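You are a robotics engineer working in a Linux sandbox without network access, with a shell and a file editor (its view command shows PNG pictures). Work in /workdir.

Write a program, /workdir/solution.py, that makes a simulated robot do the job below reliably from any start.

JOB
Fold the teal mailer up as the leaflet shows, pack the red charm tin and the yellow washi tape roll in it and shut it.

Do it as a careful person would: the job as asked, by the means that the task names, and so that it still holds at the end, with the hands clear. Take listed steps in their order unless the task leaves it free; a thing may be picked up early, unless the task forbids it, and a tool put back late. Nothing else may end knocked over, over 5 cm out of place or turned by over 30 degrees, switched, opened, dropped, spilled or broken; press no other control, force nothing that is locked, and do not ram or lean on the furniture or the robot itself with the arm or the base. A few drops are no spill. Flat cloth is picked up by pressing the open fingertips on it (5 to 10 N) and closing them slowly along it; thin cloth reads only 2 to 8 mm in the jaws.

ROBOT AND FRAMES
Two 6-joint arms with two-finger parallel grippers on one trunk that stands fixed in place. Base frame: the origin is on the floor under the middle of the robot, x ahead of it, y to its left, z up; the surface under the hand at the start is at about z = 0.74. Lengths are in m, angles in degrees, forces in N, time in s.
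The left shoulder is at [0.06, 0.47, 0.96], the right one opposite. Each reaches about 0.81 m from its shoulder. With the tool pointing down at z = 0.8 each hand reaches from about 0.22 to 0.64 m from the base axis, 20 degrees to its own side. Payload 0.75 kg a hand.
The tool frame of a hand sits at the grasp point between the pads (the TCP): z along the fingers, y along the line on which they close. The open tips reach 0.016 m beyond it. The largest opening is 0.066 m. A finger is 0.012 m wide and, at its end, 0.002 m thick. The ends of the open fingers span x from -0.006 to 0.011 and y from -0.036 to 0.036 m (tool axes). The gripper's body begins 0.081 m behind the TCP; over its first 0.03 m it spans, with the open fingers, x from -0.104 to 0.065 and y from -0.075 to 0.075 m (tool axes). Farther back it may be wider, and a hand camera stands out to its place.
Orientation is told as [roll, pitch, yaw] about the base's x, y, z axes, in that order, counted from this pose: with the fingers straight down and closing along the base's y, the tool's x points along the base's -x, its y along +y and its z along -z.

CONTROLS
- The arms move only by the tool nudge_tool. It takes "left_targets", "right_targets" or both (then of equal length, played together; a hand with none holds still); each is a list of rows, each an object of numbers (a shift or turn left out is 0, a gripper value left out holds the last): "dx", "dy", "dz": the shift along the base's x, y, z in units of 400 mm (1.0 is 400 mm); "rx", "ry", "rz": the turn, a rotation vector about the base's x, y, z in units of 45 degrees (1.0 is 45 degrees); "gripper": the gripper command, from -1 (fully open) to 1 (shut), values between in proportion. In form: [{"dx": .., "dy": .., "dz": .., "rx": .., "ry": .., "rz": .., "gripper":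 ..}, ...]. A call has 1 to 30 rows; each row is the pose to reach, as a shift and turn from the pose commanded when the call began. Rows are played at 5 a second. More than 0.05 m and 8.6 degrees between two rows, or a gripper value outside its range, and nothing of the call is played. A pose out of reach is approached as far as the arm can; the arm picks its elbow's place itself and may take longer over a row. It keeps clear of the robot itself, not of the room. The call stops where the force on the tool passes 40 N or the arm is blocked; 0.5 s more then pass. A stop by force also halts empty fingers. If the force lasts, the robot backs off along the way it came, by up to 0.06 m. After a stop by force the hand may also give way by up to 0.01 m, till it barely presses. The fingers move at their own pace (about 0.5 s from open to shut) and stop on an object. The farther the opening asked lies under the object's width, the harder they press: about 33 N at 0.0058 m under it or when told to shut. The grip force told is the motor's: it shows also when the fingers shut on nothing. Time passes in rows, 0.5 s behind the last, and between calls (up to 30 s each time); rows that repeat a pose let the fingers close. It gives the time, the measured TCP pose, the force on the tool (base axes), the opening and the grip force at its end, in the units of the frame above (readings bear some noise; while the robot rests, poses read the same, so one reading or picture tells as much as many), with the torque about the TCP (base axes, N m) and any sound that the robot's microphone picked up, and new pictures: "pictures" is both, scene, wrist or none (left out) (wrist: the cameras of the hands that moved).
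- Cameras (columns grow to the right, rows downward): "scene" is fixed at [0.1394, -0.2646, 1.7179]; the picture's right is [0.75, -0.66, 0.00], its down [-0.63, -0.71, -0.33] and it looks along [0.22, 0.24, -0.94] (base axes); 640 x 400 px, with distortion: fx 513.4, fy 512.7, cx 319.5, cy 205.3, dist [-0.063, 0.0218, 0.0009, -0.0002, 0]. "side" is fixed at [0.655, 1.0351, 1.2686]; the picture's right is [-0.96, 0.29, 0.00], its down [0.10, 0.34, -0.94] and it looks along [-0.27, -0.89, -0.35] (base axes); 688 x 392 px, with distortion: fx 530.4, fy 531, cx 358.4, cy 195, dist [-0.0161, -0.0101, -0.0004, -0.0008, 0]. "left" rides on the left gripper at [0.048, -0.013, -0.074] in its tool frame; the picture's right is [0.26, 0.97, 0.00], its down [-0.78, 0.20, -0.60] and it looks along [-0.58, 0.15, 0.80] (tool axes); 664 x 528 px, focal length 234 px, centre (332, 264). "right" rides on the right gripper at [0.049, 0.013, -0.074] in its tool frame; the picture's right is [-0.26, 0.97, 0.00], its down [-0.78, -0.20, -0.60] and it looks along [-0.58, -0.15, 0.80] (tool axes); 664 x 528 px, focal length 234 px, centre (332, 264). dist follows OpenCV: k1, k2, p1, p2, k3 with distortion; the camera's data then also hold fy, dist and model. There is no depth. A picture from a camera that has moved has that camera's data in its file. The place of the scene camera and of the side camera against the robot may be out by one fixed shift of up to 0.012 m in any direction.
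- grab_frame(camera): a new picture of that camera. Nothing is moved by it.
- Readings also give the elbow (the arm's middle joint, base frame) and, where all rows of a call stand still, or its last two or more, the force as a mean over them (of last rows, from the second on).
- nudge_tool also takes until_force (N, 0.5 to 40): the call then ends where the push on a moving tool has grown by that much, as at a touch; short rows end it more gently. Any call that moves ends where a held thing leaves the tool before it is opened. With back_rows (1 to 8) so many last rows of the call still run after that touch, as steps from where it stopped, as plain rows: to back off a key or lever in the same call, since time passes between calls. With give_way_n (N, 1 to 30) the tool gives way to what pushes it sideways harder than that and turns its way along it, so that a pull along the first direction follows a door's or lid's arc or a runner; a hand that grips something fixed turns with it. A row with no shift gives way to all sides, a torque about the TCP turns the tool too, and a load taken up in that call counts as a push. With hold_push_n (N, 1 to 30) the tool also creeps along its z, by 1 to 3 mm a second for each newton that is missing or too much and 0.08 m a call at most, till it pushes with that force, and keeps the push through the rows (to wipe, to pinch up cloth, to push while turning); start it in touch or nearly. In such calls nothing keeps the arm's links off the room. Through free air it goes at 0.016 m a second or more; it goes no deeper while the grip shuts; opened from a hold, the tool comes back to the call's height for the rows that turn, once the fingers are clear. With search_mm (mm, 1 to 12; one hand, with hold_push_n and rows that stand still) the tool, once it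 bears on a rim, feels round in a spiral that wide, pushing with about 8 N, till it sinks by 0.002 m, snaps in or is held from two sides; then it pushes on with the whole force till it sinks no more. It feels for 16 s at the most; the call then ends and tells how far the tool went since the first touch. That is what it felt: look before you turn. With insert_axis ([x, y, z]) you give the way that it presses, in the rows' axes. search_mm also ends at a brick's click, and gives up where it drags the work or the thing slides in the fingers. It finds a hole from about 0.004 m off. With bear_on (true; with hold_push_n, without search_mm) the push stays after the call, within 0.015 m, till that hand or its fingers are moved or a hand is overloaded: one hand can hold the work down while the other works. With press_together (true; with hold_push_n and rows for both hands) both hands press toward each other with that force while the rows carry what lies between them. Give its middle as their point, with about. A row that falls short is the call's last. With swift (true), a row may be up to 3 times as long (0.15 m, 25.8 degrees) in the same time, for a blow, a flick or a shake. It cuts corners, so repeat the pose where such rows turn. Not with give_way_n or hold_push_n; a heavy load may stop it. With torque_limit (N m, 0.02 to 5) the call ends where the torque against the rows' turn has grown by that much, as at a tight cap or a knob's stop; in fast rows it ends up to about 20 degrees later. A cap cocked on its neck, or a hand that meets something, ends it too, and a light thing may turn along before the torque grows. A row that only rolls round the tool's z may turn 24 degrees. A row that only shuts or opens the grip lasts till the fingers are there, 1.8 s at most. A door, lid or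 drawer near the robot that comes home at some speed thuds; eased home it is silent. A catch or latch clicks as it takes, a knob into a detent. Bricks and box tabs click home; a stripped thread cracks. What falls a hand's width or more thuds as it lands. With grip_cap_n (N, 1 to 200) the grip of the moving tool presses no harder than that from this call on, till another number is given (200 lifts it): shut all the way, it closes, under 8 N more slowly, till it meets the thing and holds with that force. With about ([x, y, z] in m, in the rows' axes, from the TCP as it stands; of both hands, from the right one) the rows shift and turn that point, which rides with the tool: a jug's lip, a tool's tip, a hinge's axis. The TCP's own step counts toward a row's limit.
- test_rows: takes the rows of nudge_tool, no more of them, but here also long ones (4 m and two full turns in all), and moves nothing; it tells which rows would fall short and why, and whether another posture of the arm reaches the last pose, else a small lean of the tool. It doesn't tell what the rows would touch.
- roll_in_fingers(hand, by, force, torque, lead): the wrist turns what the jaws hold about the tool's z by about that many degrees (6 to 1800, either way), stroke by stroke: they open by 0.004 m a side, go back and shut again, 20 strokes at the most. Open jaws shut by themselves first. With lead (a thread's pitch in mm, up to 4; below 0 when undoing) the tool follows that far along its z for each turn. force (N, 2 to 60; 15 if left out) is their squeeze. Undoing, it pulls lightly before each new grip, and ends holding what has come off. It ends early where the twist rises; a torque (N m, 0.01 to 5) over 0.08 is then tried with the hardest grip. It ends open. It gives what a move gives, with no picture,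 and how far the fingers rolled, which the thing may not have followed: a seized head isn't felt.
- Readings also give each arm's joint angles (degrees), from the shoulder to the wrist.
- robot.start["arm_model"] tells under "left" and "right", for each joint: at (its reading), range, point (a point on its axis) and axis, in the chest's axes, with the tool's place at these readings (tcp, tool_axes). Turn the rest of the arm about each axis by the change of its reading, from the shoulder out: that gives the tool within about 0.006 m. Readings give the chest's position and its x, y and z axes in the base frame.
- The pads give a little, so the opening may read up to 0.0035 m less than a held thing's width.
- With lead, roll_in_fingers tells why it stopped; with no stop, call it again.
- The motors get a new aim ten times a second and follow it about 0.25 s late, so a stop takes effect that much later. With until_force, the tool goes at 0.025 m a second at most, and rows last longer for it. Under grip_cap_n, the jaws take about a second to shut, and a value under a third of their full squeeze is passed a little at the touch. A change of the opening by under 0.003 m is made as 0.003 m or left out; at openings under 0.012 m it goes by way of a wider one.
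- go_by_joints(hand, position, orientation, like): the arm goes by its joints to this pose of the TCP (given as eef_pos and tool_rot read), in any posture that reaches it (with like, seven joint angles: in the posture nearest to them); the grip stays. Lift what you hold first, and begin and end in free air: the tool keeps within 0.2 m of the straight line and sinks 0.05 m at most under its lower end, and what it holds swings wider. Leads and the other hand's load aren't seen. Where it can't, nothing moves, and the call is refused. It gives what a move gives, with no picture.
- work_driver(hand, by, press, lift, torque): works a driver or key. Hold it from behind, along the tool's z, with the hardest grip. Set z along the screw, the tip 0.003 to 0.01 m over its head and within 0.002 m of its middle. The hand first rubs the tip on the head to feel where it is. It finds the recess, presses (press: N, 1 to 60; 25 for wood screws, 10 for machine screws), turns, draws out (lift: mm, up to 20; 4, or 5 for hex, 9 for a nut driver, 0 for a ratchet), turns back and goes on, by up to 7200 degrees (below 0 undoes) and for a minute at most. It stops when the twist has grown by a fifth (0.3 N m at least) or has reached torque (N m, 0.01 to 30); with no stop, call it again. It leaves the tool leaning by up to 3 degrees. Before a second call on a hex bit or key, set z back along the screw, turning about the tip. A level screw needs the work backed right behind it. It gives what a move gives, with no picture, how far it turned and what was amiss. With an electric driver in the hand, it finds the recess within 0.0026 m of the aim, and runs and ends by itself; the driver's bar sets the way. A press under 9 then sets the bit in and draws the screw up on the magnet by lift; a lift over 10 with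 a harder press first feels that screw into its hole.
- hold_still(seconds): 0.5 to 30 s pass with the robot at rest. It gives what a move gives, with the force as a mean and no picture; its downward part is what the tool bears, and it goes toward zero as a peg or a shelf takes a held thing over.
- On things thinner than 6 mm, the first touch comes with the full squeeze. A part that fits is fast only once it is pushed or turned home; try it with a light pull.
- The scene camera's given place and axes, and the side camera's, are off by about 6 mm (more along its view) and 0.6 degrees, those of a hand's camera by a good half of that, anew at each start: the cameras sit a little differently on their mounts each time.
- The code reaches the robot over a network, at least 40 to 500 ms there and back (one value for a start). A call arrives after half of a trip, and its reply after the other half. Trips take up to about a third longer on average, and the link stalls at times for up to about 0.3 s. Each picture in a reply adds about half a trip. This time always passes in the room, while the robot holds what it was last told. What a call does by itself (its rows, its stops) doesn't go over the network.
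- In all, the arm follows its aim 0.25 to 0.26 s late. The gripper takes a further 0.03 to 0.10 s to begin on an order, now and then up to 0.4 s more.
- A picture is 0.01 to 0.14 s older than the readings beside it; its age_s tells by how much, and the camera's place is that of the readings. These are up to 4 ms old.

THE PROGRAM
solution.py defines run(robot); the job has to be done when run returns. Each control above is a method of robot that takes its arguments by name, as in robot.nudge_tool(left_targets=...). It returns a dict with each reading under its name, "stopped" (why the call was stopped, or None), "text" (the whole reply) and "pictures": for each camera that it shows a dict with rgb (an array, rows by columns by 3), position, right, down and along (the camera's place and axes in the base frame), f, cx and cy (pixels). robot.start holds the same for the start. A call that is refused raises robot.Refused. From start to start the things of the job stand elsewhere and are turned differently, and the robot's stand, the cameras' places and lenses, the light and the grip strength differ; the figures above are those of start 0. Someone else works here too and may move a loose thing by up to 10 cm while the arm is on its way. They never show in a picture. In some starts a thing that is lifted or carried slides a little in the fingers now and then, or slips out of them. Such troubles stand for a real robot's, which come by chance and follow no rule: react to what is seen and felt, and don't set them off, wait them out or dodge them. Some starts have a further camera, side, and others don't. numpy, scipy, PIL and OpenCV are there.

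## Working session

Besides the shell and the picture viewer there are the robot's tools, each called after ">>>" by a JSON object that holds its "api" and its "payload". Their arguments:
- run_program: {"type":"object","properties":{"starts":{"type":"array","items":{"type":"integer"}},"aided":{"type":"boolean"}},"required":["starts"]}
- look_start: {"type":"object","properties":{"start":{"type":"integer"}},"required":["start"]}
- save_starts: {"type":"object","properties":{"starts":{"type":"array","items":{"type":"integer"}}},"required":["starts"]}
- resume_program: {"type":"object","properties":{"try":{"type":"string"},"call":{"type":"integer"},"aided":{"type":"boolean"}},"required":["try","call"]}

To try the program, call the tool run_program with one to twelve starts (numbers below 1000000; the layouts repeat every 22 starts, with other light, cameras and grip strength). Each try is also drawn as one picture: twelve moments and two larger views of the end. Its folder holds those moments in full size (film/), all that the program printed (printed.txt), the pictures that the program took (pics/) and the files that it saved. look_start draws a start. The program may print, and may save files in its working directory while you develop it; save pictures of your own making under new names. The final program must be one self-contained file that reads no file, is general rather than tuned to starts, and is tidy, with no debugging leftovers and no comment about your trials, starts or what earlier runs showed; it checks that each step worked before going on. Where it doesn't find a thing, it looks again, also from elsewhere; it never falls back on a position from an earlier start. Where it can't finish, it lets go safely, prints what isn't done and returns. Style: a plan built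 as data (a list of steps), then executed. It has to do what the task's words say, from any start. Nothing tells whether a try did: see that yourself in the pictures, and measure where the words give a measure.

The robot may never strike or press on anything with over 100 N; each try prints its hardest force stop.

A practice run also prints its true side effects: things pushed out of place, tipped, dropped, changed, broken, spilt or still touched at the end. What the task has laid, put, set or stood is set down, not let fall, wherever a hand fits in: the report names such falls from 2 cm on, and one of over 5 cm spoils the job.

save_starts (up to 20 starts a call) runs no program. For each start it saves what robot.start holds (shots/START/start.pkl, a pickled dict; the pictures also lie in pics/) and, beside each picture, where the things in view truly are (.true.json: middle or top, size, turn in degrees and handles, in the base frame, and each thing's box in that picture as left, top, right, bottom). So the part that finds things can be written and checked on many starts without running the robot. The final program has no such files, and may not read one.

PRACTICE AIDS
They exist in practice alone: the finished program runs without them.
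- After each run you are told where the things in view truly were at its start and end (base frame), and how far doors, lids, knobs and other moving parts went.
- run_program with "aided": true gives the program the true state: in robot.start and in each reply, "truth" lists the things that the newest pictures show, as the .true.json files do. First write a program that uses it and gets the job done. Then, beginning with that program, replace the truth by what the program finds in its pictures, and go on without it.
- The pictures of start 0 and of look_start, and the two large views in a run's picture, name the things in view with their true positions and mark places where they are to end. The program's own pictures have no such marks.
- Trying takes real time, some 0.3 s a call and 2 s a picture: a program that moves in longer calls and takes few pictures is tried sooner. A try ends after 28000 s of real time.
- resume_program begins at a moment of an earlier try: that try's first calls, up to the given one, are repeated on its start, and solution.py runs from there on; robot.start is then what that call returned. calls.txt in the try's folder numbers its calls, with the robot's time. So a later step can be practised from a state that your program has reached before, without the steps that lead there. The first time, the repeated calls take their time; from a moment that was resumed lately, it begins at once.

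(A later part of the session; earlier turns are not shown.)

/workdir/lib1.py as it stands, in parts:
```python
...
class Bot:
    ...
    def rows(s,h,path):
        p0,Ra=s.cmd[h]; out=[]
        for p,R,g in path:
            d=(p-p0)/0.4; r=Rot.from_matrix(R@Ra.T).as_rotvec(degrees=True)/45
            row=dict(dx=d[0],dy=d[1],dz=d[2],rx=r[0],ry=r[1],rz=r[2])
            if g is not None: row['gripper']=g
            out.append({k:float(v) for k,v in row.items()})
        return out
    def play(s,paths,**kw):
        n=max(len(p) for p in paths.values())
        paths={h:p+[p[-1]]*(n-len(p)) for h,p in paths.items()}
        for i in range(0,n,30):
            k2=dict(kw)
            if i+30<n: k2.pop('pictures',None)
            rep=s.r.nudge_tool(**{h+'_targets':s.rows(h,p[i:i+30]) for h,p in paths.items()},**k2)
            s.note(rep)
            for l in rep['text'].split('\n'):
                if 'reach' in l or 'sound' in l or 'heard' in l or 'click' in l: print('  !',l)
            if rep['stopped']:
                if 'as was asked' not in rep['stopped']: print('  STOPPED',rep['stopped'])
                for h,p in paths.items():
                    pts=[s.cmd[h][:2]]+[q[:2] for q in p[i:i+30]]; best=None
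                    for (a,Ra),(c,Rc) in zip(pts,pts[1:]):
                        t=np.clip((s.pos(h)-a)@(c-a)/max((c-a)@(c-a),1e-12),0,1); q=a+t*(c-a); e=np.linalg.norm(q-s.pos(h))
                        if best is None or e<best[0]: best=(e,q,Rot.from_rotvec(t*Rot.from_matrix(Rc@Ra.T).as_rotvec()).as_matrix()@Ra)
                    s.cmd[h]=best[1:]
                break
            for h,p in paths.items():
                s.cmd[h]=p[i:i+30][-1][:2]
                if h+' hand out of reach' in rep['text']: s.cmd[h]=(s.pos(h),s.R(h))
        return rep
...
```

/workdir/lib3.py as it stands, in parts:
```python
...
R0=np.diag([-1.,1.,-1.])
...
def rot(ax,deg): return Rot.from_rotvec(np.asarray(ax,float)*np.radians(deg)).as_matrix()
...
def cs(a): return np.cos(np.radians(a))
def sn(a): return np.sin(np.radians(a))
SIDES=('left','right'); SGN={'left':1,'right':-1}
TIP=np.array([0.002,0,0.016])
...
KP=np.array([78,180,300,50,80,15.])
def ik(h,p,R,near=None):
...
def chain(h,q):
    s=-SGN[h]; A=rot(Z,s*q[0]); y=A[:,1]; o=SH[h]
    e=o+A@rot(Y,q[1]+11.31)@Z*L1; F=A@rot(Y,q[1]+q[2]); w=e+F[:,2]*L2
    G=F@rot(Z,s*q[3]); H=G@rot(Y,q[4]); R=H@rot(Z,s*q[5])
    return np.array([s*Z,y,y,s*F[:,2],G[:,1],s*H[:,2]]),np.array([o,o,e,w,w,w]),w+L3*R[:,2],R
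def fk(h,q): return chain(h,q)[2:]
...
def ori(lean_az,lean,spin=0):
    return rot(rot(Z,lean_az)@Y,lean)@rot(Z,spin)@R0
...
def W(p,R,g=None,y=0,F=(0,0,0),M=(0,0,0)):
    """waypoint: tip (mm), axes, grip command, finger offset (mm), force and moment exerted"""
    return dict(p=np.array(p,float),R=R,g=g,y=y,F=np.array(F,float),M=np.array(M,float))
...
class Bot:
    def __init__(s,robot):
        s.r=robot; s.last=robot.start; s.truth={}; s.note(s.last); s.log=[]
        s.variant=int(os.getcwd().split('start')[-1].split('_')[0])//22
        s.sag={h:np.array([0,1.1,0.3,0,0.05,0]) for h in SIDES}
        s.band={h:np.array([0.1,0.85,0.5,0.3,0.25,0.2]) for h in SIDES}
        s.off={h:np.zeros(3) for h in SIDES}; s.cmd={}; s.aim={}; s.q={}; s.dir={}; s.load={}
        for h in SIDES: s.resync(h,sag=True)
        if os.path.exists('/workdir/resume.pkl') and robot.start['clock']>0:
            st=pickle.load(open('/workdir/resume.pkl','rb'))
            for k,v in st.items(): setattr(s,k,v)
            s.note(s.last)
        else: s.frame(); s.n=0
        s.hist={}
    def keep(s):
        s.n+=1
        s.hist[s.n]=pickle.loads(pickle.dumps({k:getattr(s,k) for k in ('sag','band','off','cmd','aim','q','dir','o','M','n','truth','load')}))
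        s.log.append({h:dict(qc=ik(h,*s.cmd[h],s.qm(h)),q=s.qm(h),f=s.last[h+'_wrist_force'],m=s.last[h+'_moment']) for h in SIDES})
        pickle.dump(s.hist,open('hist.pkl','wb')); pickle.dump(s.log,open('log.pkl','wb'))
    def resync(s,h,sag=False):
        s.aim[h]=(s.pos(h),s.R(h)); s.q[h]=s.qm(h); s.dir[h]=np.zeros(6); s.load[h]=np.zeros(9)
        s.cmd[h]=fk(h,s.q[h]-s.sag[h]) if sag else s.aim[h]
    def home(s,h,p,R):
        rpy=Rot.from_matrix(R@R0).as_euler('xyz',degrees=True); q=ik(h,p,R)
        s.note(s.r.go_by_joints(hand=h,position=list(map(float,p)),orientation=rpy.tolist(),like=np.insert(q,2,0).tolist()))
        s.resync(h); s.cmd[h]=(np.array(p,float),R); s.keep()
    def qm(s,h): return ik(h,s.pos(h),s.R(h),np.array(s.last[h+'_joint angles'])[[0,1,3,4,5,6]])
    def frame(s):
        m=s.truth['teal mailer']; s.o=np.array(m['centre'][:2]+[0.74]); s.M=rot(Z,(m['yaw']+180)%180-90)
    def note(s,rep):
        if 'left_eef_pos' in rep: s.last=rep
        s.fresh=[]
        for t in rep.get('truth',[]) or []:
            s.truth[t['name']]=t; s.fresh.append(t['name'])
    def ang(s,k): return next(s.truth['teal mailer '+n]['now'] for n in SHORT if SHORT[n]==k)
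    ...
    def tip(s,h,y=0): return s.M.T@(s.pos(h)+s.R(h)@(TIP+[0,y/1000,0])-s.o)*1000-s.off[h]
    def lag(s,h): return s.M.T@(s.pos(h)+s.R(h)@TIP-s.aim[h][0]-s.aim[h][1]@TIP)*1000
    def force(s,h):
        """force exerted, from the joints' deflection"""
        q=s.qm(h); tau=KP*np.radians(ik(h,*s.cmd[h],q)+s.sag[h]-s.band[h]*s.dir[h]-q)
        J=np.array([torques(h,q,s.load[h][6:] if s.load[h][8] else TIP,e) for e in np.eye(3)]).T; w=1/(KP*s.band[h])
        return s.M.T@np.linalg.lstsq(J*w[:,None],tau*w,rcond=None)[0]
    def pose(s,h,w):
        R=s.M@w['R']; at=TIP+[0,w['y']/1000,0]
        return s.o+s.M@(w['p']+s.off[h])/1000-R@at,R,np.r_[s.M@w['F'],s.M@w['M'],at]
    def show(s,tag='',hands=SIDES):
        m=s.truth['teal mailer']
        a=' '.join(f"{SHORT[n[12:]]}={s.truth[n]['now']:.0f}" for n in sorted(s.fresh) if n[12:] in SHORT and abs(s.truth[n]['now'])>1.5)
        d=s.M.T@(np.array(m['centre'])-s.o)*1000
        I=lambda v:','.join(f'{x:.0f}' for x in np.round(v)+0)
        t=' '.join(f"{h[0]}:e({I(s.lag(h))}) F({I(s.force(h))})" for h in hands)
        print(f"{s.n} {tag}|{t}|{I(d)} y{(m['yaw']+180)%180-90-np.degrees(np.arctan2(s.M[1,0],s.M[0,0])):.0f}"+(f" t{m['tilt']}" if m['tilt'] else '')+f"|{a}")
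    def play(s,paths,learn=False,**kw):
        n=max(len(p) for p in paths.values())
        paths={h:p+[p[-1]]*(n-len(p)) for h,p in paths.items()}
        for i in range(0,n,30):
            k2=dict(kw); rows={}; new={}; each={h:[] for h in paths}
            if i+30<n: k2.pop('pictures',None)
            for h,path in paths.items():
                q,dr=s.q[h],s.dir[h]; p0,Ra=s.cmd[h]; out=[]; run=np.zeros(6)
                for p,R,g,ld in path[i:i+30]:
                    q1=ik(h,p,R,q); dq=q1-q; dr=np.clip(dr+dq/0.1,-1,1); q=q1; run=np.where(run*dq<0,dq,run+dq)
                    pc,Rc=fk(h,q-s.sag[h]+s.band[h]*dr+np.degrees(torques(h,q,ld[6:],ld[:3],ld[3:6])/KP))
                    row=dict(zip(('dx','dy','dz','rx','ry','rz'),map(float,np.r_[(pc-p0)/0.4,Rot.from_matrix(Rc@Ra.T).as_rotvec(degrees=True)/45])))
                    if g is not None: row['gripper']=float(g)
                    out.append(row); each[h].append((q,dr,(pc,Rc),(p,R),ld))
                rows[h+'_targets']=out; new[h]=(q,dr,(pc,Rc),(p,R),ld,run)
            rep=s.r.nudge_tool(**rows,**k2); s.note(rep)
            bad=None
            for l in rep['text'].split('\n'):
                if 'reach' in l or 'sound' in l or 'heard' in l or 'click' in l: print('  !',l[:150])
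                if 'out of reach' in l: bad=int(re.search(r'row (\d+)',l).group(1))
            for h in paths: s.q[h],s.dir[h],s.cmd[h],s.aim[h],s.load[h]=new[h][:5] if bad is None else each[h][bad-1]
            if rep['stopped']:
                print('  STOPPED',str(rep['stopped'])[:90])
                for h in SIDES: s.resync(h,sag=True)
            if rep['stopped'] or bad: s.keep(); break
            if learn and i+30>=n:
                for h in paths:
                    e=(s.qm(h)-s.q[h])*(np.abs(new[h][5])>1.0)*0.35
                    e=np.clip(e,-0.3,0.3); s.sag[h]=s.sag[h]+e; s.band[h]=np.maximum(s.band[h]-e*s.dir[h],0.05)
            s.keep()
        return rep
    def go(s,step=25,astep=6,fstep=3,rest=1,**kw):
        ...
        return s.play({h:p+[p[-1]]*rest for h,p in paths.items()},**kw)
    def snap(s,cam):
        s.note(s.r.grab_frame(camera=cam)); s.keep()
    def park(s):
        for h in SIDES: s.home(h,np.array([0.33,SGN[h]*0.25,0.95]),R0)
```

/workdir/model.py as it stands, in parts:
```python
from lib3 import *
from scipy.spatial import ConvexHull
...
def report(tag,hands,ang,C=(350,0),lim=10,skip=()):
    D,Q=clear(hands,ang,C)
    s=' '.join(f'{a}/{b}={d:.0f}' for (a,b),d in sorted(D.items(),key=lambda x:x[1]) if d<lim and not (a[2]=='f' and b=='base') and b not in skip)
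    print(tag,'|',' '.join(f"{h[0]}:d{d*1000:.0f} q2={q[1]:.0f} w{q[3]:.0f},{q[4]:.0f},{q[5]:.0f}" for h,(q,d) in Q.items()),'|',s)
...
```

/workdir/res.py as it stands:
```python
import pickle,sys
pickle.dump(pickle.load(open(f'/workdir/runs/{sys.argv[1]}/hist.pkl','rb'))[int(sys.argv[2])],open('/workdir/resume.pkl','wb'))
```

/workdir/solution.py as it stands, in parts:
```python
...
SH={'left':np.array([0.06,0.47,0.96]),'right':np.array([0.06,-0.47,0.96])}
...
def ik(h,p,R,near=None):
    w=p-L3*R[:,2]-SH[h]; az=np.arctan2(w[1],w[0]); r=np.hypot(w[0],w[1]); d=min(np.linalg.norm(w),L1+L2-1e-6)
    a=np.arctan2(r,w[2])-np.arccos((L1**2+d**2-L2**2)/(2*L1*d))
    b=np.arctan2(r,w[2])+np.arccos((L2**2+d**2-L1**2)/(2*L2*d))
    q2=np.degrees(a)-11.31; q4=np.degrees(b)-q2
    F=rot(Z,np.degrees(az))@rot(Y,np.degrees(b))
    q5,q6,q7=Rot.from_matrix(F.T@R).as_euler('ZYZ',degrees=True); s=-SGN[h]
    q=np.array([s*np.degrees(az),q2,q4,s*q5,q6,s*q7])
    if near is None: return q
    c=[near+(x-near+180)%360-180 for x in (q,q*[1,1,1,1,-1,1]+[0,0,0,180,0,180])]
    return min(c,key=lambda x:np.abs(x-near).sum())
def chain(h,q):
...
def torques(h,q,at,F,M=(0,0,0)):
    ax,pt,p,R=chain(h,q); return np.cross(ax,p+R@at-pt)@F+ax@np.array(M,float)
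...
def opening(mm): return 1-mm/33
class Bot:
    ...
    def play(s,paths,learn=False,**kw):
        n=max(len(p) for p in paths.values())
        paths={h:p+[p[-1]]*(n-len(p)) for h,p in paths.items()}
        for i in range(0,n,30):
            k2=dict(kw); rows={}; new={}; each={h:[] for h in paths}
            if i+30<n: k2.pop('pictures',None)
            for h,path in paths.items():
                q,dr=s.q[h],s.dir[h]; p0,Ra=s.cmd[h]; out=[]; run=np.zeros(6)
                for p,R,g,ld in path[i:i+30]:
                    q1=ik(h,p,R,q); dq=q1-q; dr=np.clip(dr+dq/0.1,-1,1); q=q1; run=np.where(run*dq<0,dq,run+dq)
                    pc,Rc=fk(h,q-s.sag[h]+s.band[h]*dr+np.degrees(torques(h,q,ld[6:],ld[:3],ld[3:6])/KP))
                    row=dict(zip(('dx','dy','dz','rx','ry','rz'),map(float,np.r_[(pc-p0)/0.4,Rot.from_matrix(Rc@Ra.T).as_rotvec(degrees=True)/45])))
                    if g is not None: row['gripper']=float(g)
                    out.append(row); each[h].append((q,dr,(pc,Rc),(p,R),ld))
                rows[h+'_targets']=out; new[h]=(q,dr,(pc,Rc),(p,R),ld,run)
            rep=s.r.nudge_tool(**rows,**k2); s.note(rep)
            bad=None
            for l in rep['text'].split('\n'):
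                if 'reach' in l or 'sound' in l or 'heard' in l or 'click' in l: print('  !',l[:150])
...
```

```bash
cd /workdir; python3 - <<'E'
s=open('lib3.py').read()
s=s.replace('''SHORT={''','''def slack(h,q):
    """each joint's sag under the arm's weight and its dead band (degrees)"""
    ax,pt,p,R=chain(h,q); t=lambda arm: (np.cross(arm,-Z)*ax).sum(1)
    e,w,z=t(pt[2]-pt),t(pt[3]-pt),t(R[:,2]*0.1)
    sag=e*[0,2.09,0,0,0,0]+w*[0,1.48,1.59,0,0,0]+z*[0,2.1,1.26,5.07,2.44,0]
    return sag,np.array([0.14,0.28+0.45*sag[1],0.37,0.19,0.22,0.15])
SHORT={''')
s=s.replace('''        s.sag={h:np.array([0,1.1,0.3,0,0.05,0]) for h in SIDES}
        s.band={h:np.array([0.1,0.85,0.5,0.3,0.25,0.2]) for h in SIDES}
''','')
s=s.replace("('sag','band','off',","('off',")
s=s.replace("fk(h,s.q[h]-s.sag[h])","fk(h,s.q[h]-slack(h,s.q[h])[0])")
a=s.index("    def home("); b=s.index("    def qm(")
s=s[:a]+'''    def home(s,h,p,R,load=None,strict=True):
        q=ik(h,p,R); sag,band=slack(h,q); dr=np.clip((q-s.qm(h))/0.5,-1,1); pc,Rc=fk(h,q-sag+band*dr)
        rpy=Rot.from_matrix(Rc@R0).as_euler('xyz',degrees=True)
        s.note(s.r.go_by_joints(hand=h,position=list(map(float,pc)),orientation=rpy.tolist(),like=np.insert(q,2,0).tolist()))
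        s.aim[h]=(p,R); s.q[h]=q; s.dir[h]=dr; s.load[h]=np.zeros(9) if load is None else load; s.cmd[h]=(pc,Rc); s.keep()
        if np.abs(s.qm(h)-q).max()>3: print('posture',h,q,s.qm(h))
    def jump(s,h,w): s.home(h,*s.pose(h,w))
'''+s[b:]
s=s.replace("q=s.qm(h); tau=KP*np.radians(ik(h,*s.cmd[h],q)+s.sag[h]-s.band[h]*s.dir[h]-q)","q=s.qm(h); sag,band=slack(h,q); tau=KP*np.radians(ik(h,*s.cmd[h],q)+sag-band*s.dir[h]-q)")
s=s.replace("w=1/(KP*s.band[h])","w=1/(KP*band)")
s=s.replace("pc,Rc=fk(h,q-s.sag[h]+s.band[h]*dr+","sag,band=slack(h,q); low=min(low,abs(q[4]))\n                    pc,Rc=fk(h,q-sag+band*dr+")
s=s.replace("out=[]; run=np.zeros(6)","out=[]; run=np.zeros(6); low=99")
s=s.replace("                rows[h+'_targets']=out;","                if low<10: print('  ! singular',h,low)\n                rows[h+'_targets']=out;")
a=s.index("            if learn and"); b=s.index("            s.keep()\n        return rep")
s=s[:a]+s[b:]
s=s.replace("def play(s,paths,learn=False,**kw)","def play(s,paths,**kw)")
s=s.replace("""    def snap(s,cam):""","""    def wait(s,t):
        s.note(s.r.hold_still(seconds=t)); s.keep()
    def snap(s,cam):""")
s=s.replace("""f"{h[0]}:e({I(s.lag(h))}) F({I(s.force(h))})\"""","""f"{h[0]}:e({I(s.lag(h))}) F({I(s.force(h))}){np.linalg.norm(s.last[h+'_wrist_force']):.0f}\"""")
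open('lib4.py','w').write(s)
m=open('model.py').read().replace('from lib3','from lib4'); open('model.py','w').write(m)
E
cat > steps.py <<'E'
def lean(h,az,tilt,spin=0):
    """rail in the plane of the lean when spin=0"""
    return ori(az,tilt,(az-90*SGN[h]+180)%360-180+spin)
def V(*a): return np.array(a,float)
def other(h): return 'left' if h=='right' else 'right'
def yaw_of(b): return np.degrees(np.arctan2(b.M[1,0],b.M[0,0]))
def aimed(b,h,y=0): return b.M.T@(b.aim[h][0]+b.aim[h][1]@(TIP+[0,y/1000,0])-b.o)*1000-b.off[h]
def shift(b,h,d,g=None): return W(aimed(b,h)+d,b.M.T@b.aim[h][1],g)
def rise(b,hands=SIDES,dz=60): b.go(**{h:shift(b,h,Z*dz) for h in hands},rest=0)
def touch(b,**w):
    """set the fingertips down on their waypoints and learn their height there"""
    b.go(**{h:{**t,'p':t['p']+Z*10,'F':np.zeros(3)} for h,t in w.items()},step=15,rest=0)
    b.go(**{h:{**t,'p':t['p']-Z*2,'F':-5*Z} for h,t in w.items()},step=4)
    for h,t in w.items(): b.off[h][2]+=b.tip(h,t['y'])[2]-t['p'][2]
def drag(b,x,y,yaw,N=8):
    b.frame(); d=b.M.T@(V(x,y,0.74)-b.o)*1000; da=yaw-yaw_of(b)
    P={h:V(0,SGN[h]*118,3) for h in SIDES}
    R={h:lean(h,SGN[h]*90,8) for h in SIDES}
    b.go(**{h:W(P[h]+Z*50,R[h],1) for h in SIDES},rest=0)
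    touch(b,**{h:W(P[h],R[h],1) for h in SIDES})
    P={h:b.tip(h) for h in SIDES}; n=int(max(np.linalg.norm(d)/20,abs(da)/8))+1
    at=lambda h,t: rot(Z,da*t)@P[h]+d*t
    def fr(h,t):
        v=at(h,t+0.01)-at(h,t); return 0.3*N*v/np.linalg.norm(v)-N*Z
    b.go(**{h:[W(P[h],R[h],1,F=-N*Z)]+[W(at(h,t),rot(Z,da*t)@R[h],1,F=fr(h,t)) for t in np.linspace(0,1,n+1)] for h in SIDES},step=12,rest=2); b.show('drag')
    b.go(**{h:W(b.tip(h),rot(Z,da)@R[h],1,F=-2*Z) for h in SIDES},rest=0)
    rise(b); b.snap('scene'); b.frame(); print('at',b.o[:2]*1000,yaw_of(b))
class Holder:
    def __init__(s,b,h,p,R,N=13,g=1,up=25):
        s.b,s.h,s.p,s.R,s.N,s.g=b,h,V(*p),R,N,g
        b.jump(h,W(s.p+Z*up,R)); touch(b,**{h:W(s.p,R,g)}); s.p=b.tip(h)
    def __call__(s,f=np.zeros(3),k=0.8): return {s.h:W(s.p,s.R,s.g,F=V(-f[0]*k,-f[1]*k,-s.N))}
def lift_edge(b,h,c,az,r,spin,H,fa,ft,key,goals=(12,24,36),need=8):
    c=V(*c,0); d=rot(Z,az)@X; R=ori(az,12,spin); y=33*np.sign(R[:,1]@d)
    rad=lambda a: d*cs(a)+Z*sn(a)
    tan=lambda a: -d*sn(a)+Z*cs(a)
    b.jump(h,W(c+d*(r+9)+Z*40,R,-1,y)); b.go(**{h:W(c+d*(r+9)+Z*25,R,-1,y)},**H(),rest=0)
    for k in range(3):
        touch(b,**{h:W(c+d*(r+9),R,-1,y)})
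        b.go(**{h:W(c+d*r,R,-1,y,F=-d*fa-4*Z)},**H(-d*(fa+1),1),step=4,rest=2); b.show('pre')
        t=b.tip(h,y); c1=t-d*r; c1[2]=0; a=0
        for goal in goals:
            f=fa*-rad((a+goal)/2)+min(goal/18,1)*ft*tan(goal)
            b.go(**{h:W(c1+r*rad(goal),R,-1,y,F=f)},**H(f),step=4)
            t=b.tip(h,y)-c1; a=np.degrees(np.arctan2(t[2],t@d))
        b.show(f'a {a:.0f} r {np.hypot(t[2],t@d):.0f}',[h])
        b.go(**{h:[W(c1+r*rad(a)+d*10,R,-1,y),W(c+d*(r+15)+Z*25,R,-1,y)]},**H(),step=8); b.show('rest',[])
        if sum(b.ang(k) for k in key.split('+'))>need: break
E
cat > e13.py <<'E'
def back_wall(b):
    h='right'
    H=Holder(b,'left',(-12,0,3),lean('left',100,35,-170))
    lift_edge(b,h,(80,-85),-90,52,0,H,6,1.7,'eRB')
    c=V(56.5,0,1.5); rad=lambda a: X*cs(a)+Z*sn(a); tan=lambda a: -X*sn(a)+Z*cs(a)
    R=lambda a: ori(-90,48+min(a,90)/15,min(a,90)); y=-33
    b.jump(h,W((88,-165,25),R(0),-1,y)); touch(b,right=W((88,-150,0),R(0),-1,y))
    b.go(right=[W((88,-135,1),R(0),-1,y),W((96,-95,1),R(0),-1,y,F=(0,1,-1)),W((98,-70,3),R(0),-1,y,F=(0,4,1))],**H(Y*4),step=8); b.show('wedge')
    for a in (20,40,60,80,100):
        f=tan(a)*min(1+a/25,4)
        b.go(right=W(c+42*rad(a-4)-Y*68,R(a),-1,y,F=f),**H(f),step=8,astep=5); b.show(f'b{a}',[h])
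    b.wait(2); b.snap('side')
    b.go(right=[W(c+42*rad(70)-Y*68,R(70),-1,y),W(c+42*rad(42)-Y*72,R(45),-1,y),W(c+42*rad(42)+V(0,-160,30),R(45),-1,y)],**H(),step=14); b.show('out',[])
    rise(b,['left'],30); b.frame()
    H=Holder(b,'left',(-25,105,3),lean('left',90,48,-90))
    R=lean(h,-25,50); v=45
    b.jump(h,W((190,-60,60),R,1)); b.go(right=[W((170,v,25),R,1),W(c+48*rad(40)+Y*v,R,1)],**H(),step=14); b.show('behind')
    for a in (70,90,110,130,150):
        f=tan(a)*(2+(a-50)/30)-Z*(a>80)*1.5
        b.go(right=W(c+48*rad(a-4)+Y*v,R,1,F=f),**H(f),step=8); b.show(f'd{a}')
    b.wait(4); b.snap('side'); b.show('held')
    b.go(right=[W(c+48*rad(a)+Y*v,R,1) for a in (120,90,60)],**H(),step=10); b.snap('scene'); b.show('back',[])
def run(robot):
    b=Bot(robot); b.park(); b.snap('scene')
    drag(b,0.30,-0.03,-28)
    back_wall(b)
E
cat lib4.py steps.py e13.py > solution.py; rm -f resume.pkl; cat > p1.py <<'E'
from model import *
c=np.array([56.5,0,1.5]); rad=lambda a: X*cs(a)+Z*sn(a)
C=(300,-30,-28); R=lambda a: ori(-90,48+min(a,90)/15,min(a,90))
for a in (0,20,40,60,80,100): report(f'{a}',dict(right=W(c+42*rad(a-4)-Y*68,R(a),-1,-33)),dict(B=a,eRB=35),C,lim=3,skip=('B','eRB'))
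report('in',dict(right=W((190,-60,60),lean('right',-25,50),1)),dict(B=52,eRB=35),C,lim=8)
report('in',dict(right=W((170,45,25),lean('right',-25,50),1)),dict(B=52,eRB=35),C,lim=8)
E
python3 p1.py
```

```text
0 | r:d318 q2=31 w149,29,-75 | 
20 | r:d308 q2=28 w152,29,-97 | r.f-/wR=-1 r.f-/Lid=2
40 | r:d295 q2=26 w157,31,-119 | r.f-/wR=-5 r.f-/Lid=-1
60 | r:d283 q2=25 w163,33,-143 | r.f-/wR=-14 r.f-/Lid=-2
80 | r:d271 q2=25 w169,37,-166 | r.f-/wR=-1 r.rail/wR=0 r.f-/Lid=1
100 | r:d265 q2=26 w173,40,-178 | r.rail/slab=-6 r.motor/wR=-1 r.rail/wR=-0
in | r:d509 q2=49 w48,79,-38 | 
in | r:d581 q2=68 w50,83,-23 | 
```

```bash
cd /workdir; python3 - <<'E'
s=open('lib4.py').read()
s=s.replace("    if near is None: return q\n","""    if near is None:
        return q if abs(q[3])<110 else (q*[1,1,1,1,-1,1]+[0,0,0,180,0,180]+180)%360-180
""")
open('lib4.py','w').write(s)
s=open('steps.py').read()
s=s.replace("P={h:V(0,SGN[h]*118,3) for h in SIDES}","P={h:V(-15,SGN[h]*118,3) for h in SIDES}")
s=s.replace("R={h:lean(h,SGN[h]*90,8) for h in SIDES}","R={h:lean(h,SGN[h]*90,8,180) for h in SIDES}")
s=s.replace("    b.go(**{h:W(P[h]+Z*50,R[h],1) for h in SIDES},rest=0)\n","    for h in SIDES: b.jump(h,W(P[h]+Z*90,R[h]))\n")
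open('steps.py','w').write(s)
s=open('e13.py').read()
s=s.replace("    rise(b,['left'],30); b.frame()\n","    rise(b,['left'],30); b.go(left=shift(b,'left',V(-30,100,60)),right=shift(b,h,V(0,-30,40))); b.snap('scene'); drag(b,0.30,-0.04,-30)\n")
s=s.replace("drag(b,0.30,-0.03,-28)","drag(b,0.33,0.02,-5)")
s=s.replace("b.jump(h,W((190,-60,60),R,1)); b.go(right=[W((170,v,25),R,1),","b.go(right=shift(b,h,V(0,-90,30))); b.jump(h,W((150,-190,90),R,1)); b.go(right=[W((175,-130,25),R,1),W((165,0,20),R,1),")
s=s.replace("H=Holder(b,'left',(-12,0,3),lean('left',100,35,-170))","H=Holder(b,'left',(-12,0,3),lean('left',95,35,-160))")
open('e13.py','w').write(s)
E
cat lib4.py steps.py e13.py > solution.py; cat > p1.py <<'E'
from model import *
c=np.array([56.5,0,1.5]); rad=lambda a: X*cs(a)+Z*sn(a)
C=(330,20,-5); R=lambda a: ori(-90,48+min(a,90)/15,min(a,90))
for a in (0,100): report(f'{a}',dict(left=W((-12,0,3),lean('left',95,35,-160),1),right=W(c+42*rad(a-4)-Y*68,R(a),-1,-33)),dict(B=a,eRB=35),C,lim=5,skip=('B','eRB'))
for C in ((330,20,-5),(300,-40,-30),(250,100,25),(380,-110,-34)): report('drag',{h:W((-15,SGN[h]*118,3),lean(h,SGN[h]*90,8,180),1) for h in SIDES},dict(B=88,F=88),C,lim=8,skip=('oL','oR'))
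C=(300,-40,-30)
for p in ((150,-190,90),(175,-130,25),(165,0,20),(93,45,32)): report('in',dict(right=W(p,lean('right',-25,50),1)),dict(B=52,eRB=35),C,lim=8)
E
python3 p1.py
```

```text
0 | l:d416 q2=38 w69,22,-170 r:d450 q2=44 w84,33,-29 | 
100 | l:d416 q2=38 w69,22,-170 r:d368 q2=34 w-66,-36,34 | r.motor/wR=-1 r.rail/wR=-0 l.rail/Lid=1 l.cam/wL=2 l.cam/Lid=3
drag | l:d402 q2=31 w10,35,-144 r:d420 q2=34 w7,36,-125 | 
drag | l:d478 q2=42 w10,49,-165 r:d345 q2=25 w-1,25,-85 | r.rail/slab=-7 r.f+/slab=-5 r.motor/slab=3
drag | l:d268 q2=17 w-0,16,-90 r:d490 q2=43 w9,49,-149 | l.f-/slab=-33 l.f+/slab=-22 l.rail/slab=-7 l.motor/slab=3
drag | l:d593 q2=67 w8,76,-167 r:d333 q2=23 w3,24,-101 | 
in | r:d376 q2=26 w46,73,-54 | 
in | r:d437 q2=43 w49,71,-53 | 
in | r:d528 q2=56 w51,75,-35 | r.rail/T=8
in | r:d528 q2=55 w55,69,-29 | r.f+/Lid=-12 r.rail/Lid=-12 r.cam/Lid=-11 r.motor/Lid=-6 r.motor/T=-3 r.rail/T=-2 r.f+/B=1 r.f-/B=6
```

```bash
cd /workdir; python3 - <<'E'
s=open('steps.py').read()
a=s.index("def drag("); b=s.index("    touch(b,**{h:W(P[h],R[h],1)")
s=s[:a]+'''def drag(b,x,y,yaw,flat=False,N=8):
    b.frame(); d=b.M.T@(V(x,y,0.74)-b.o)*1000; da=yaw-yaw_of(b)
    spots=[(-30,170),(0,170),(35,170)]+flat*[(0,120),(35,120),(85,115),(180,108)]
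    def room(h,p):
        ends=[b.o+b.M@q/1000 for q in (p,rot(Z,da)@p+d)]
        return min(min(e[0]-0.26,0.57-np.linalg.norm((e-SH[h])[:2]),np.linalg.norm((e-SH[h])[:2])-0.28) for e in ends)
    P={h:max((V(u,SGN[h]*v,3) for u,v in spots),key=lambda p:room(h,p)) for h in SIDES}
    R={h:rot(Z,-np.clip(yaw_of(b)+da/2,-10,10))@lean(h,SGN[h]*90,5) for h in SIDES}
    for h in SIDES: b.jump(h,W(P[h]+Z*80,R[h]))
'''+s[b:]
open('steps.py','w').write(s)
s=open('e13.py').read()
s=s.replace("drag(b,0.30,-0.04,-30)","drag(b,0.32,-0.05,-26)").replace("drag(b,0.33,0.02,-5)","drag(b,0.33,0.02,-5,True)").replace("V(-30,100,60)","V(-10,150,60)").replace("Holder(b,'left',(-12,0,3)","Holder(b,'left',(-17,0,3)").replace("v=45","v=35")
open('e13.py','w').write(s)
E
cat lib4.py steps.py e13.py > solution.py
```

```text
(no output)
```

>>> {"api": "run_program", "payload": {"starts": [19], "aided": true}}

```text
start 19: the program ran to its end; ended at 114 s after 68 calls; force stops 1, the hardest at 40 N; side effects: swap box left side is still touched; picture: runs/022_start19/film.png
truly, at the start (base frame, m): teal mailer middle [0.351, 0.036, 0.741], turned -95.0 degrees; red charm tin middle [0.399, -0.3, 0.749], turned -104.0 degrees; teal mailer inside top [0.355, 0.035, 0.743], turned -95.0 degrees; yellow washi tape roll middle [0.412, 0.369, 0.748], turned -105.0 degrees; teal mailer left wall top middle [0.363, 0.186, 0.741], turned to 0.0 degrees (shut 90.0, open 0.0); teal mailer left inner wall middle [0.366, 0.218, 0.741], turned to 0.0 degrees (shut 90.0, open 0.0); teal mailer left outer wall middle [0.361, 0.153, 0.741], turned to -0.0 degrees (shut 90.0, open 0.0); teal mailer left back ear middle [0.444, 0.138, 0.741], turned to 0.0 degrees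 (shut 90.0, open 0.0); teal mailer left front ear middle [0.275, 0.152, 0.741], turned to -0.0 degrees (shut 90.0, open 0.0); teal mailer left lid wing middle [0.53, 0.12, 0.741], turned to 0.0 degrees (shut 90.0, open 0.0); teal mailer back wall middle [0.437, 0.029, 0.741], turned to -0.0 degrees (shut 90.0, open 0.0); teal mailer front wall middle [0.265, 0.043, 0.741], turned to 0.0 degrees (shut 90.0, open 0.0); teal mailer right wall top middle [0.338, -0.115, 0.741], turned to 0.0 degrees (shut 90.0, open 0.0); teal mailer right inner wall middle [0.336, -0.147, 0.741], turned to 0.0 degrees (shut 90.0, open 0.0); teal mailer right outer wall middle [0.341, -0.082, 0.741], turned to -0.0 degrees (shut 90.0, open 0.0); teal mailer right front ear middle [0.257, -0.067, 0.741], turned to -0.0 degrees (shut 90.0, open 0.0)
truly, at the end (base frame, m): teal mailer middle [0.329, -0.045, 0.742], turned -114.0 degrees; red charm tin middle [0.399, -0.3, 0.749], turned -104.0 degrees; teal mailer inside top [0.332, -0.047, 0.743], turned -114.0 degrees; yellow washi tape roll middle [0.412, 0.369, 0.748], turned -105.0 degrees; teal mailer left outer wall middle [0.376, 0.063, 0.741], turned to -0.0 degrees (shut 90.0, open 0.0); teal mailer left wall top middle [0.389, 0.093, 0.741], turned to 0.3 degrees (shut 90.0, open 0.0); teal mailer back wall middle [0.407, -0.08, 0.742], turned to -0.0 degrees (shut 90.0, open 0.0); teal mailer left inner wall middle [0.402, 0.123, 0.742], turned to 0.3 degrees (shut 90.0, open 0.0); teal mailer left front ear middle [0.295, 0.09, 0.742], turned to 0.0 degrees (shut 90.0, open 0.0); teal mailer left back ear middle [0.45, 0.022, 0.742], turned to 0.0 degrees (shut 90.0, open 0.0); teal mailer lid middle [0.485, -0.114, 0.742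], turned to 0.0 degrees (shut 90.0, open 0.0); teal mailer left lid wing middle [0.525, -0.024, 0.742], turned to 0.1 degrees (shut 90.0, open 0.0); teal mailer right back ear middle [0.365, -0.173, 0.759], turned to 44.2 degrees (shut 90.0, open 0.0); teal mailer front wall middle [0.25, -0.01, 0.742], turned to 0.2 degrees (shut 90.0, open 0.0); teal mailer right lid wing middle [0.446, -0.204, 0.742], turned to 0.1 degrees (shut 90.0, open 0.0); teal mailer tuck flap middle [0.558, -0.146, 0.742], turned to 0.0 degrees (shut 90.0, open 0.0)
truly, parts that move: teal mailer left wall top turns from 90 (shut) to 0 (open) degrees: 0 at the start, -0.4 to 0.3 on the way, 0.3 at the end; teal mailer left inner wall turns from 90 (shut) to 0 (open) degrees: 0 at the start, 0 to 0.4 on the way, 0.3 at the end; teal mailer left outer wall turns from 90 (shut) to 0 (open) degrees: -0 at the start, -0.1 to 0.1 on the way, -0 at the end; teal mailer left back ear turns from 90 (shut) to 0 (open) degrees: 0 at the start, 0 to 0 on the way, 0 at the end; teal mailer left front ear turns from 90 (shut) to 0 (open) degrees: -0 at the start, -0 to -0 on the way, 0 at the end; teal mailer left lid wing turns from 90 (shut) to 0 (open) degrees: 0 at the start, 0 to 0.1 on the way, 0.1 at the end; teal mailer back wall turns from 90 (shut) to 0 (open) degrees: -0 at the start, -0 to 3.4 on the way, -0 at the end; teal mailer front wall turns from 90 (shut) to 0 (open) degrees: 0 at the start, 0 to 0.2 on the way, 0.2 at the end
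8 drag|l:e(2,3,0) F(-3,-3,-12)9 r:e(1,0,0) F(-2,-1,-8)13|-17,-15,2 y1|
at [333.  23.] -4.0
19 pre|l:e(-1,-2,0) F(1,-8,-8)9 r:e(1,-2,0) F(1,8,-8)18|0,-1,1 y0|
22 a 46 r 44|r:e(-8,11,2) F(0,0,1)5|0,-1,1 y1|eRB=3
23 rest||0,-1,1 y1|eRB=3
26 pre|l:e(-2,-3,0) F(0,-4,-3)7 r:e(0,-2,0) F(2,9,-8)17|-1,-2,1 y1|eRB=3
29 a 41 r 47|r:e(-4,6,1) F(-3,-1,4)6|-1,-2,1 y2|eRB=44
30 rest||-1,-2,1 y2|eRB=18
  STOPPED stopped in row 5 (right hand): the force on the tool passed its limit at 40 N (the reading
34 wedge|l:e(0,0,0) F(0,0,0)5 r:e(0,0,0) F(0,0,0)4|-1,-1,1 y2|eRB=18
35 b20|r:e(9,-12,-4) F(2,8,0)11|2,2,1 y5|B=3 eRB=45
36 b40|r:e(-3,0,0) F(-4,-4,4)11|2,3,1 y5|eRB=102
37 b60|r:e(-7,2,-1) F(-8,-10,4)11|2,3,1 y5|eRB=105
38 b80|r:e(-13,3,-3) F(-7,-11,3)10|2,3,1 y5|eRB=56
39 b100|r:e(-14,1,-6) F(-12,-19,1)10|2,3,1 y5|eRB=56
42 out||4,4,1 y6|eRB=43
50 drag|l:e(4,5,-1) F(2,-5,-12)22 r:e(2,-2,0) F(-2,1,-9)9|-9,-75,2 y-26|eRB=44
at [329. -45.] -24.0
59 behind|l:e(2,0,0) F(-2,1,-14)21 r:e(-1,0,1) F(1,1,0)19|0,0,2 y0|eRB=44
60 d70|l:e(5,2,0) F(1,-1,-13)19 r:e(-11,3,2) F(0,-3,2)11|0,0,2 y0|eRB=44
61 d90|l:e(6,4,0) F(2,-2,-14)18 r:e(-15,0,-3) F(0,-2,2)16|0,0,2 y0|eRB=44
62 d110|l:e(7,4,0) F(0,0,-13)19 r:e(-16,0,-5) F(0,-1,-1)14|0,0,2 y0|eRB=44
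63 d130|l:e(7,4,0) F(0,0,-14)19 r:e(-15,-3,-9) F(0,-1,1)14|0,0,2 y0|eRB=44
64 d150|l:e(7,4,0) F(0,0,-14)19 r:e(-11,-5,-12) F(0,0,0)2|0,0,2 y0|eRB=44
66 held|l:e(7,4,0) F(-1,0,-13)20 r:e(-12,-6,-13) F(0,0,0)2|0,0,2 y0|eRB=44
68 back||0,0,2 y0|eRB=44
```

```bash
cd /workdir
python3 - <<'E'
s=open('lib4.py').read()
s=s.replace("""                    q1=ik(h,p,R,q); dq=q1-q; dr=np.clip(dr+dq/0.1,-1,1); q=q1; run=np.where(run*dq<0,dq,run+dq)
""","""                    q1=ik(h,p,R,q); bend1=np.degrees(torques(h,q1,ld[6:],ld[:3],ld[3:6])/KP)
                    dr=np.clip(dr+(q1-q+0.2*(bend1-bend))/0.12,-1,1); q,bend=q1,bend1
""")
s=s.replace("q-sag+band*dr+np.degrees(torques(h,q,ld[6:],ld[:3],ld[3:6])/KP))","q-sag+band*dr+bend)")
s=s.replace("out=[]; run=np.zeros(6); low=99","out=[]; run=0; low=99; ld=s.load[h]; bend=np.degrees(torques(h,q,ld[6:],ld[:3],ld[3:6])/KP)")
s=s.replace("""    def jump(s,h,w)""","""    def settle(s,h,d):
        \"\"\"shift the aim by d (mm) to where contact holds the hand; the command stays\"\"\"
        s.aim[h]=(s.aim[h][0]+s.M@d/1000,s.aim[h][1]); s.q[h]=ik(h,*s.aim[h],s.q[h])
    def jump(s,h,w)""")
open('lib4.py','w').write(s)
s=open('steps.py').read()
s=s.replace("    for h,t in w.items(): b.off[h][2]+=b.tip(h,t['y'])[2]-t['p'][2]\n","""    for h,t in w.items():
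        b.off[h][2]+=b.tip(h,t['y'])[2]-t['p'][2]; b.settle(h,b.tip(h,t['y'])-aimed(b,h,t['y']))
""").replace("'p':t['p']-Z*2,'F':-5*Z","'p':t['p']-Z*1,'F':-5*Z")
open('steps.py','w').write(s)
s=open('e13.py').read()
s=s.replace("[W((88,-135,1),R(0),-1,y),W((96,-95,1),R(0),-1,y,F=(0,1,-1)),W((98,-70,3),R(0),-1,y,F=(0,4,1))]","[W((88,-150,5),R(0),-1,y),W((90,-130,4),R(0),-1,y),W((96,-100,3.5),R(0),-1,y,F=(0,1,0)),W((98,-70,5),R(0),-1,y,F=(0,4,1))]")
s=s.replace("b.show(f'b{a}',[h])\n","b.show(f'b{a}',[h])\n        if a>30 and b.ang('B')<a-25: return\n")
open('e13.py','w').write(s)
E
cat lib4.py steps.py e13.py > solution.py
```

```text
(no output)
```

>>> {"api": "run_program", "payload": {"starts": [19], "aided": true}}

```text
start 19: the program ran to its end; ended at 106 s after 61 calls; force stops 0; side effects: swap box is still touched; swap box left side is still touched; swap box flap is still touched; swap box right dust is still touched; picture: runs/023_start19/film.png
truly, at the start (base frame, m): teal mailer middle [0.351, 0.036, 0.741], turned -95.0 degrees; red charm tin middle [0.399, -0.3, 0.749], turned -104.0 degrees; teal mailer inside top [0.355, 0.035, 0.743], turned -95.0 degrees; yellow washi tape roll middle [0.412, 0.369, 0.748], turned -105.0 degrees; teal mailer left wall top middle [0.363, 0.186, 0.741], turned to 0.0 degrees (shut 90.0, open 0.0); teal mailer left inner wall middle [0.366, 0.218, 0.741], turned to 0.0 degrees (shut 90.0, open 0.0); teal mailer left outer wall middle [0.361, 0.153, 0.741], turned to -0.0 degrees (shut 90.0, open 0.0); teal mailer left back ear middle [0.444, 0.138, 0.741], turned to 0.0 degrees (shut 90.0, open 0.0); teal mailer left front ear middle [0.275, 0.152, 0.741], turned to -0.0 degrees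 (shut 90.0, open 0.0); teal mailer left lid wing middle [0.53, 0.12, 0.741], turned to 0.0 degrees (shut 90.0, open 0.0); teal mailer back wall middle [0.437, 0.029, 0.741], turned to -0.0 degrees (shut 90.0, open 0.0); teal mailer front wall middle [0.265, 0.043, 0.741], turned to 0.0 degrees (shut 90.0, open 0.0); teal mailer right wall top middle [0.338, -0.115, 0.741], turned to 0.0 degrees (shut 90.0, open 0.0); teal mailer right inner wall middle [0.336, -0.147, 0.741], turned to 0.0 degrees (shut 90.0, open 0.0); teal mailer right outer wall middle [0.341, -0.082, 0.741], turned to -0.0 degrees (shut 90.0, open 0.0); teal mailer right front ear middle [0.257, -0.067, 0.741], turned to -0.0 degrees (shut 90.0, open 0.0)
truly, at the end (base frame, m): teal mailer middle [0.334, -0.008, 0.743], turned -101.0 degrees; red charm tin middle [0.399, -0.3, 0.749], turned -104.0 degrees; teal mailer inside top [0.338, -0.009, 0.744], turned -101.0 degrees; yellow washi tape roll middle [0.412, 0.369, 0.748], turned -105.0 degrees; teal mailer left outer wall middle [0.356, 0.108, 0.742], turned to 1.0 degrees (shut 90.0, open 0.0); teal mailer left back ear middle [0.426, 0.086, 0.764], turned to -1.5 degrees (shut 90.0, open 0.0); teal mailer right lid wing middle [0.432, -0.126, 0.841], turned to 11.0 degrees (shut 90.0, open 0.0); teal mailer left wall top middle [0.363, 0.14, 0.742], turned to 0.3 degrees (shut 90.0, open 0.0); teal mailer lid middle [0.453, -0.03, 0.836], turned to -1.5 degrees (shut 90.0, open 0.0); teal mailer right back ear middle [0.377, -0.126, 0.773], turned to 21.3 degrees (shut 90.0, open 0.0); teal mailer left inner wall middle [0.369, 0.172, 0.742], turned to 0.2 degrees (shut 90.0, open 0.0); teal mailer back wall middle [0.406, -0.022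, 0.767], turned to 56.0 degrees (shut 90.0, open 0.0); teal mailer left front ear middle [0.272, 0.116, 0.742], turned to 1.3 degrees (shut 90.0, open 0.0); teal mailer left lid wing middle [0.473, 0.067, 0.836], turned to 0.0 degrees (shut 90.0, open 0.0); teal mailer tuck flap middle [0.5, -0.038, 0.902], turned to -1.2 degrees (shut 90.0, open 0.0); teal mailer front wall middle [0.25, 0.008, 0.743], turned to 0.2 degrees (shut 90.0, open 0.0)
truly, parts that move: teal mailer left wall top turns from 90 (shut) to 0 (open) degrees: 0 at the start, -0.3 to 0.3 on the way, 0.3 at the end; teal mailer left inner wall turns from 90 (shut) to 0 (open) degrees: 0 at the start, 0 to 0.4 on the way, 0.2 at the end; teal mailer left outer wall turns from 90 (shut) to 0 (open) degrees: -0 at the start, -0.1 to 4.7 on the way, 1 at the end; teal mailer left back ear turns from 90 (shut) to 0 (open) degrees: 0 at the start, -1.9 to 0.1 on the way, -1.5 at the end; teal mailer left front ear turns from 90 (shut) to 0 (open) degrees: -0 at the start, -0 to 4.4 on the way, 1.3 at the end; teal mailer left lid wing turns from 90 (shut) to 0 (open) degrees: 0 at the start, 0 to 0 on the way, 0 at the end; teal mailer back wall turns from 90 (shut) to 0 (open) degrees: -0 at the start, -0 to 95.3 on the way, 56 at the end; teal mailer front wall turns from 90 (shut) to 0 (open) degrees: 0 at the start, 0 to 0.2 on the way, 0.2 at the end
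8 drag|l:e(1,3,1) F(-2,-3,-9)7 r:e(1,0,0) F(-2,-1,-10)12|-17,-15,2 y1|
at [333.  23.] -4.0
19 pre|l:e(0,-2,0) F(-4,0,-15)17 r:e(1,-4,0) F(2,10,-7)23|1,-3,1 y0|
22 a 39 r 53|r:e(1,1,3) F(-1,5,-3)6|1,-3,1 y0|eRB=39
23 rest||1,-3,1 y0|eRB=14
27 wedge|l:e(4,0,0) F(-5,2,-19)22 r:e(9,-10,-1) F(1,11,0)14|5,-1,1 y3|B=5 eRB=44
28 b20|r:e(11,-10,-5) F(3,10,-1)15|5,-1,1 y4|B=10 eRB=43
29 b40|r:e(13,-12,-6) F(2,12,-2)17|5,-1,1 y4|B=28 eRB=43
30 b60|r:e(15,-13,-5) F(-1,11,-6)15|5,-1,1 y4|B=49 eRB=38
31 b80|r:e(16,-13,-3) F(-6,7,-2)14|5,-1,1 y4|B=69 eRB=37
32 b100|r:e(19,-14,-2) F(1,19,-8)12|5,-1,1 y4|B=87 eRB=35
35 out||5,-1,1 y4|B=44 eRB=22
43 drag|l:e(4,5,-1) F(1,-4,-9)21 r:e(2,-1,0) F(-3,0,-7)9|-8,-70,2 y-24|eRB=21
at [328. -45.] -24.0
52 behind|l:e(6,5,-1) F(-1,-2,-15)21 r:e(61,-19,10) F(-13,8,-10)20|6,29,4 y15 t2|B=50 eLF=2 oL=3 Lid=-7 eRB=21 wR=13
53 d70|l:e(8,8,-1) F(0,-2,-14)21 r:e(59,-15,16) F(-15,9,-13)17|4,30,7 y15 t4|B=59 eLB=-2 eLF=4 oL=4 Lid=-10 eRB=21 wR=25 T=-2
  STOPPED stopped in row 4 (right hand): the arm was blocked (hand on something outside); the comman
54 d90|l:e(0,0,0) F(0,0,0)3 r:e(0,0,0) F(0,0,0)13|1,31,9 y14 t5|B=58 eLB=-2 eLF=4 oL=5 Lid=-4 eRB=21 wR=14 T=-2
  STOPPED stopped in row 12 (right hand): the arm was blocked (hand on something outside); the comma
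55 d110|l:e(0,0,0) F(0,0,0)4 r:e(0,0,0) F(0,0,0)2|-2,33,6 y14 t3|B=58 eLF=3 oL=3 Lid=-4 eRB=21 wR=14 T=-2
  STOPPED stopped in row 11 (right hand): the arm was blocked (hand on something outside); the comma
56 d130|l:e(0,0,0) F(0,0,0)2 r:e(0,0,0) F(0,0,0)4|-6,35,3 y14 t1|B=59 Lid=-4 eRB=21 wR=15 T=-2
  STOPPED stopped in row 11 (right hand): the arm was blocked (hand on something outside); the comma
57 d150|l:e(0,0,0) F(0,0,0)5 r:e(0,0,0) F(0,0,0)1|-8,36,2 y13|B=55 eRB=21 wR=13
59 held|l:e(0,0,0) F(0,0,0)2 r:e(0,0,0) F(0,0,0)2|-8,36,2 y13|B=55 eRB=21 wR=12
  STOPPED stopped in row 10 (right hand): the arm was blocked (hand on something outside); the comma
61 back||-10,36,3 y13 t1|B=56 eRB=21 wR=11
```

```bash
cd /workdir
cat > e15.py <<'E'
def ear_grip(B,e,g,tilt=28,r=27,d=24,**k):
    A=rot(-Y,B)@rot(-X,e); t=rot(Z,-tilt)
    return W(V(56.5,-85,1.5)+A@V(r,-d,0),A@t@np.array([[0,0,-1.],[-1,0,0],[0,1,0]]),g,**k)
def run(robot):
    b=Bot(robot); h='right'
    rise(b,['left'],30); b.go(left=shift(b,'left',V(-10,170,80)),right=shift(b,h,V(0,-30,40))); b.snap('scene'); b.frame(); b.off[h][:]=0
    B0=b.ang('B')+6; e0=b.ang('eRB')-5; w=ear_grip(B0,e0,opening(36)); back=-w['R'][:,2]
    b.jump(h,{**w,'p':w['p']+back*60}); b.go(right=[{**w,'p':w['p']+back*50},w],step=12); b.show('at',[h])
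    b.go(right=[{**w,'g':1}]*4); b.show('grip %.1f'%(b.last['right_width']*1000),[h])
    for B,e in ((70,10),(95,0),(120,-10),(135,-16),(148,-20)):
        M=min(0.1+(B-60)*0.002,0.28)
        b.go(right=ear_grip(B,e,1,M=(0,-M,0),F=(0,0,-M/0.113)),astep=5); b.show(f'p{B} %.1f'%(b.last['right_width']*1000),[h])
    b.wait(4); b.snap('side'); b.show('held',[h])
    b.go(right=[ear_grip(120,-10,1),ear_grip(86,0,1)],astep=6); b.show('up',[h])
    w=ear_grip(86,0,1); w['p']=w['p']+V(55,-20,3); b.go(right=w,step=12); b.show('carried',[h])
    b.go(right=[{**w,'g':opening(30)}]*3); b.go(right=shift(b,h,-w['R'][:,2]*70)); b.snap('scene'); b.show('end',[])
E
cat > p1.py <<'E'
from model import *
exec(open('steps.py').read()); exec(open('e15.py').read())
print(np.linalg.det(ear_grip(90,0,1)['R']),ear_grip(90,0,1)['R'][:,0])
for B,e in ((50,17),(70,10),(95,0),(120,-10),(148,-20)): report(f'{B}',dict(right=ear_grip(B,e,0.9 if B>50 else 0)),dict(B=B-5,eRB=e),(338,22,0),lim=12,skip=('B','eRB'))
E
python3 p1.py; cat lib4.py steps.py e15.py > solution.py; python3 res.py 023_start19 35
```

```text
1.0000000000000002 [-0.  -0.9 -0.5]
50 | r:d533 q2=54 w41,74,-48 | r.block/T=-3 r.f-/wR=-1 r.motor/wR=2 r.block/wR=5 r.block/Lid=5 r.rail/wR=5
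70 | r:d483 q2=43 w39,53,-64 | r.f-/wR=-11 r.block/T=-5 r.motor/wR=1 r.rail/wR=3 r.block/wR=3 r.block/Lid=4 r.f+/wR=12
95 | r:d424 q2=34 w41,27,-84 | r.block/T=-7 r.f-/wR=-4 r.motor/wR=-1 r.rail/wR=1 r.block/wR=2 r.block/Lid=3 r.f+/wR=9
120 | r:d376 q2=31 w-35,-2,-23 | r.block/T=-7 r.motor/wR=-3 r.rail/wR=1 r.f-/wR=1 r.block/Lid=2 r.block/wR=2 r.f+/wR=5
148 | r:d344 q2=35 w39,-34,-108 | r.block/T=-6 r.motor/wR=-3 r.f+/wR=-0 r.block/Lid=0 r.rail/wR=1 r.block/wR=2 r.f-/wR=4 r.rail/iR=12
```

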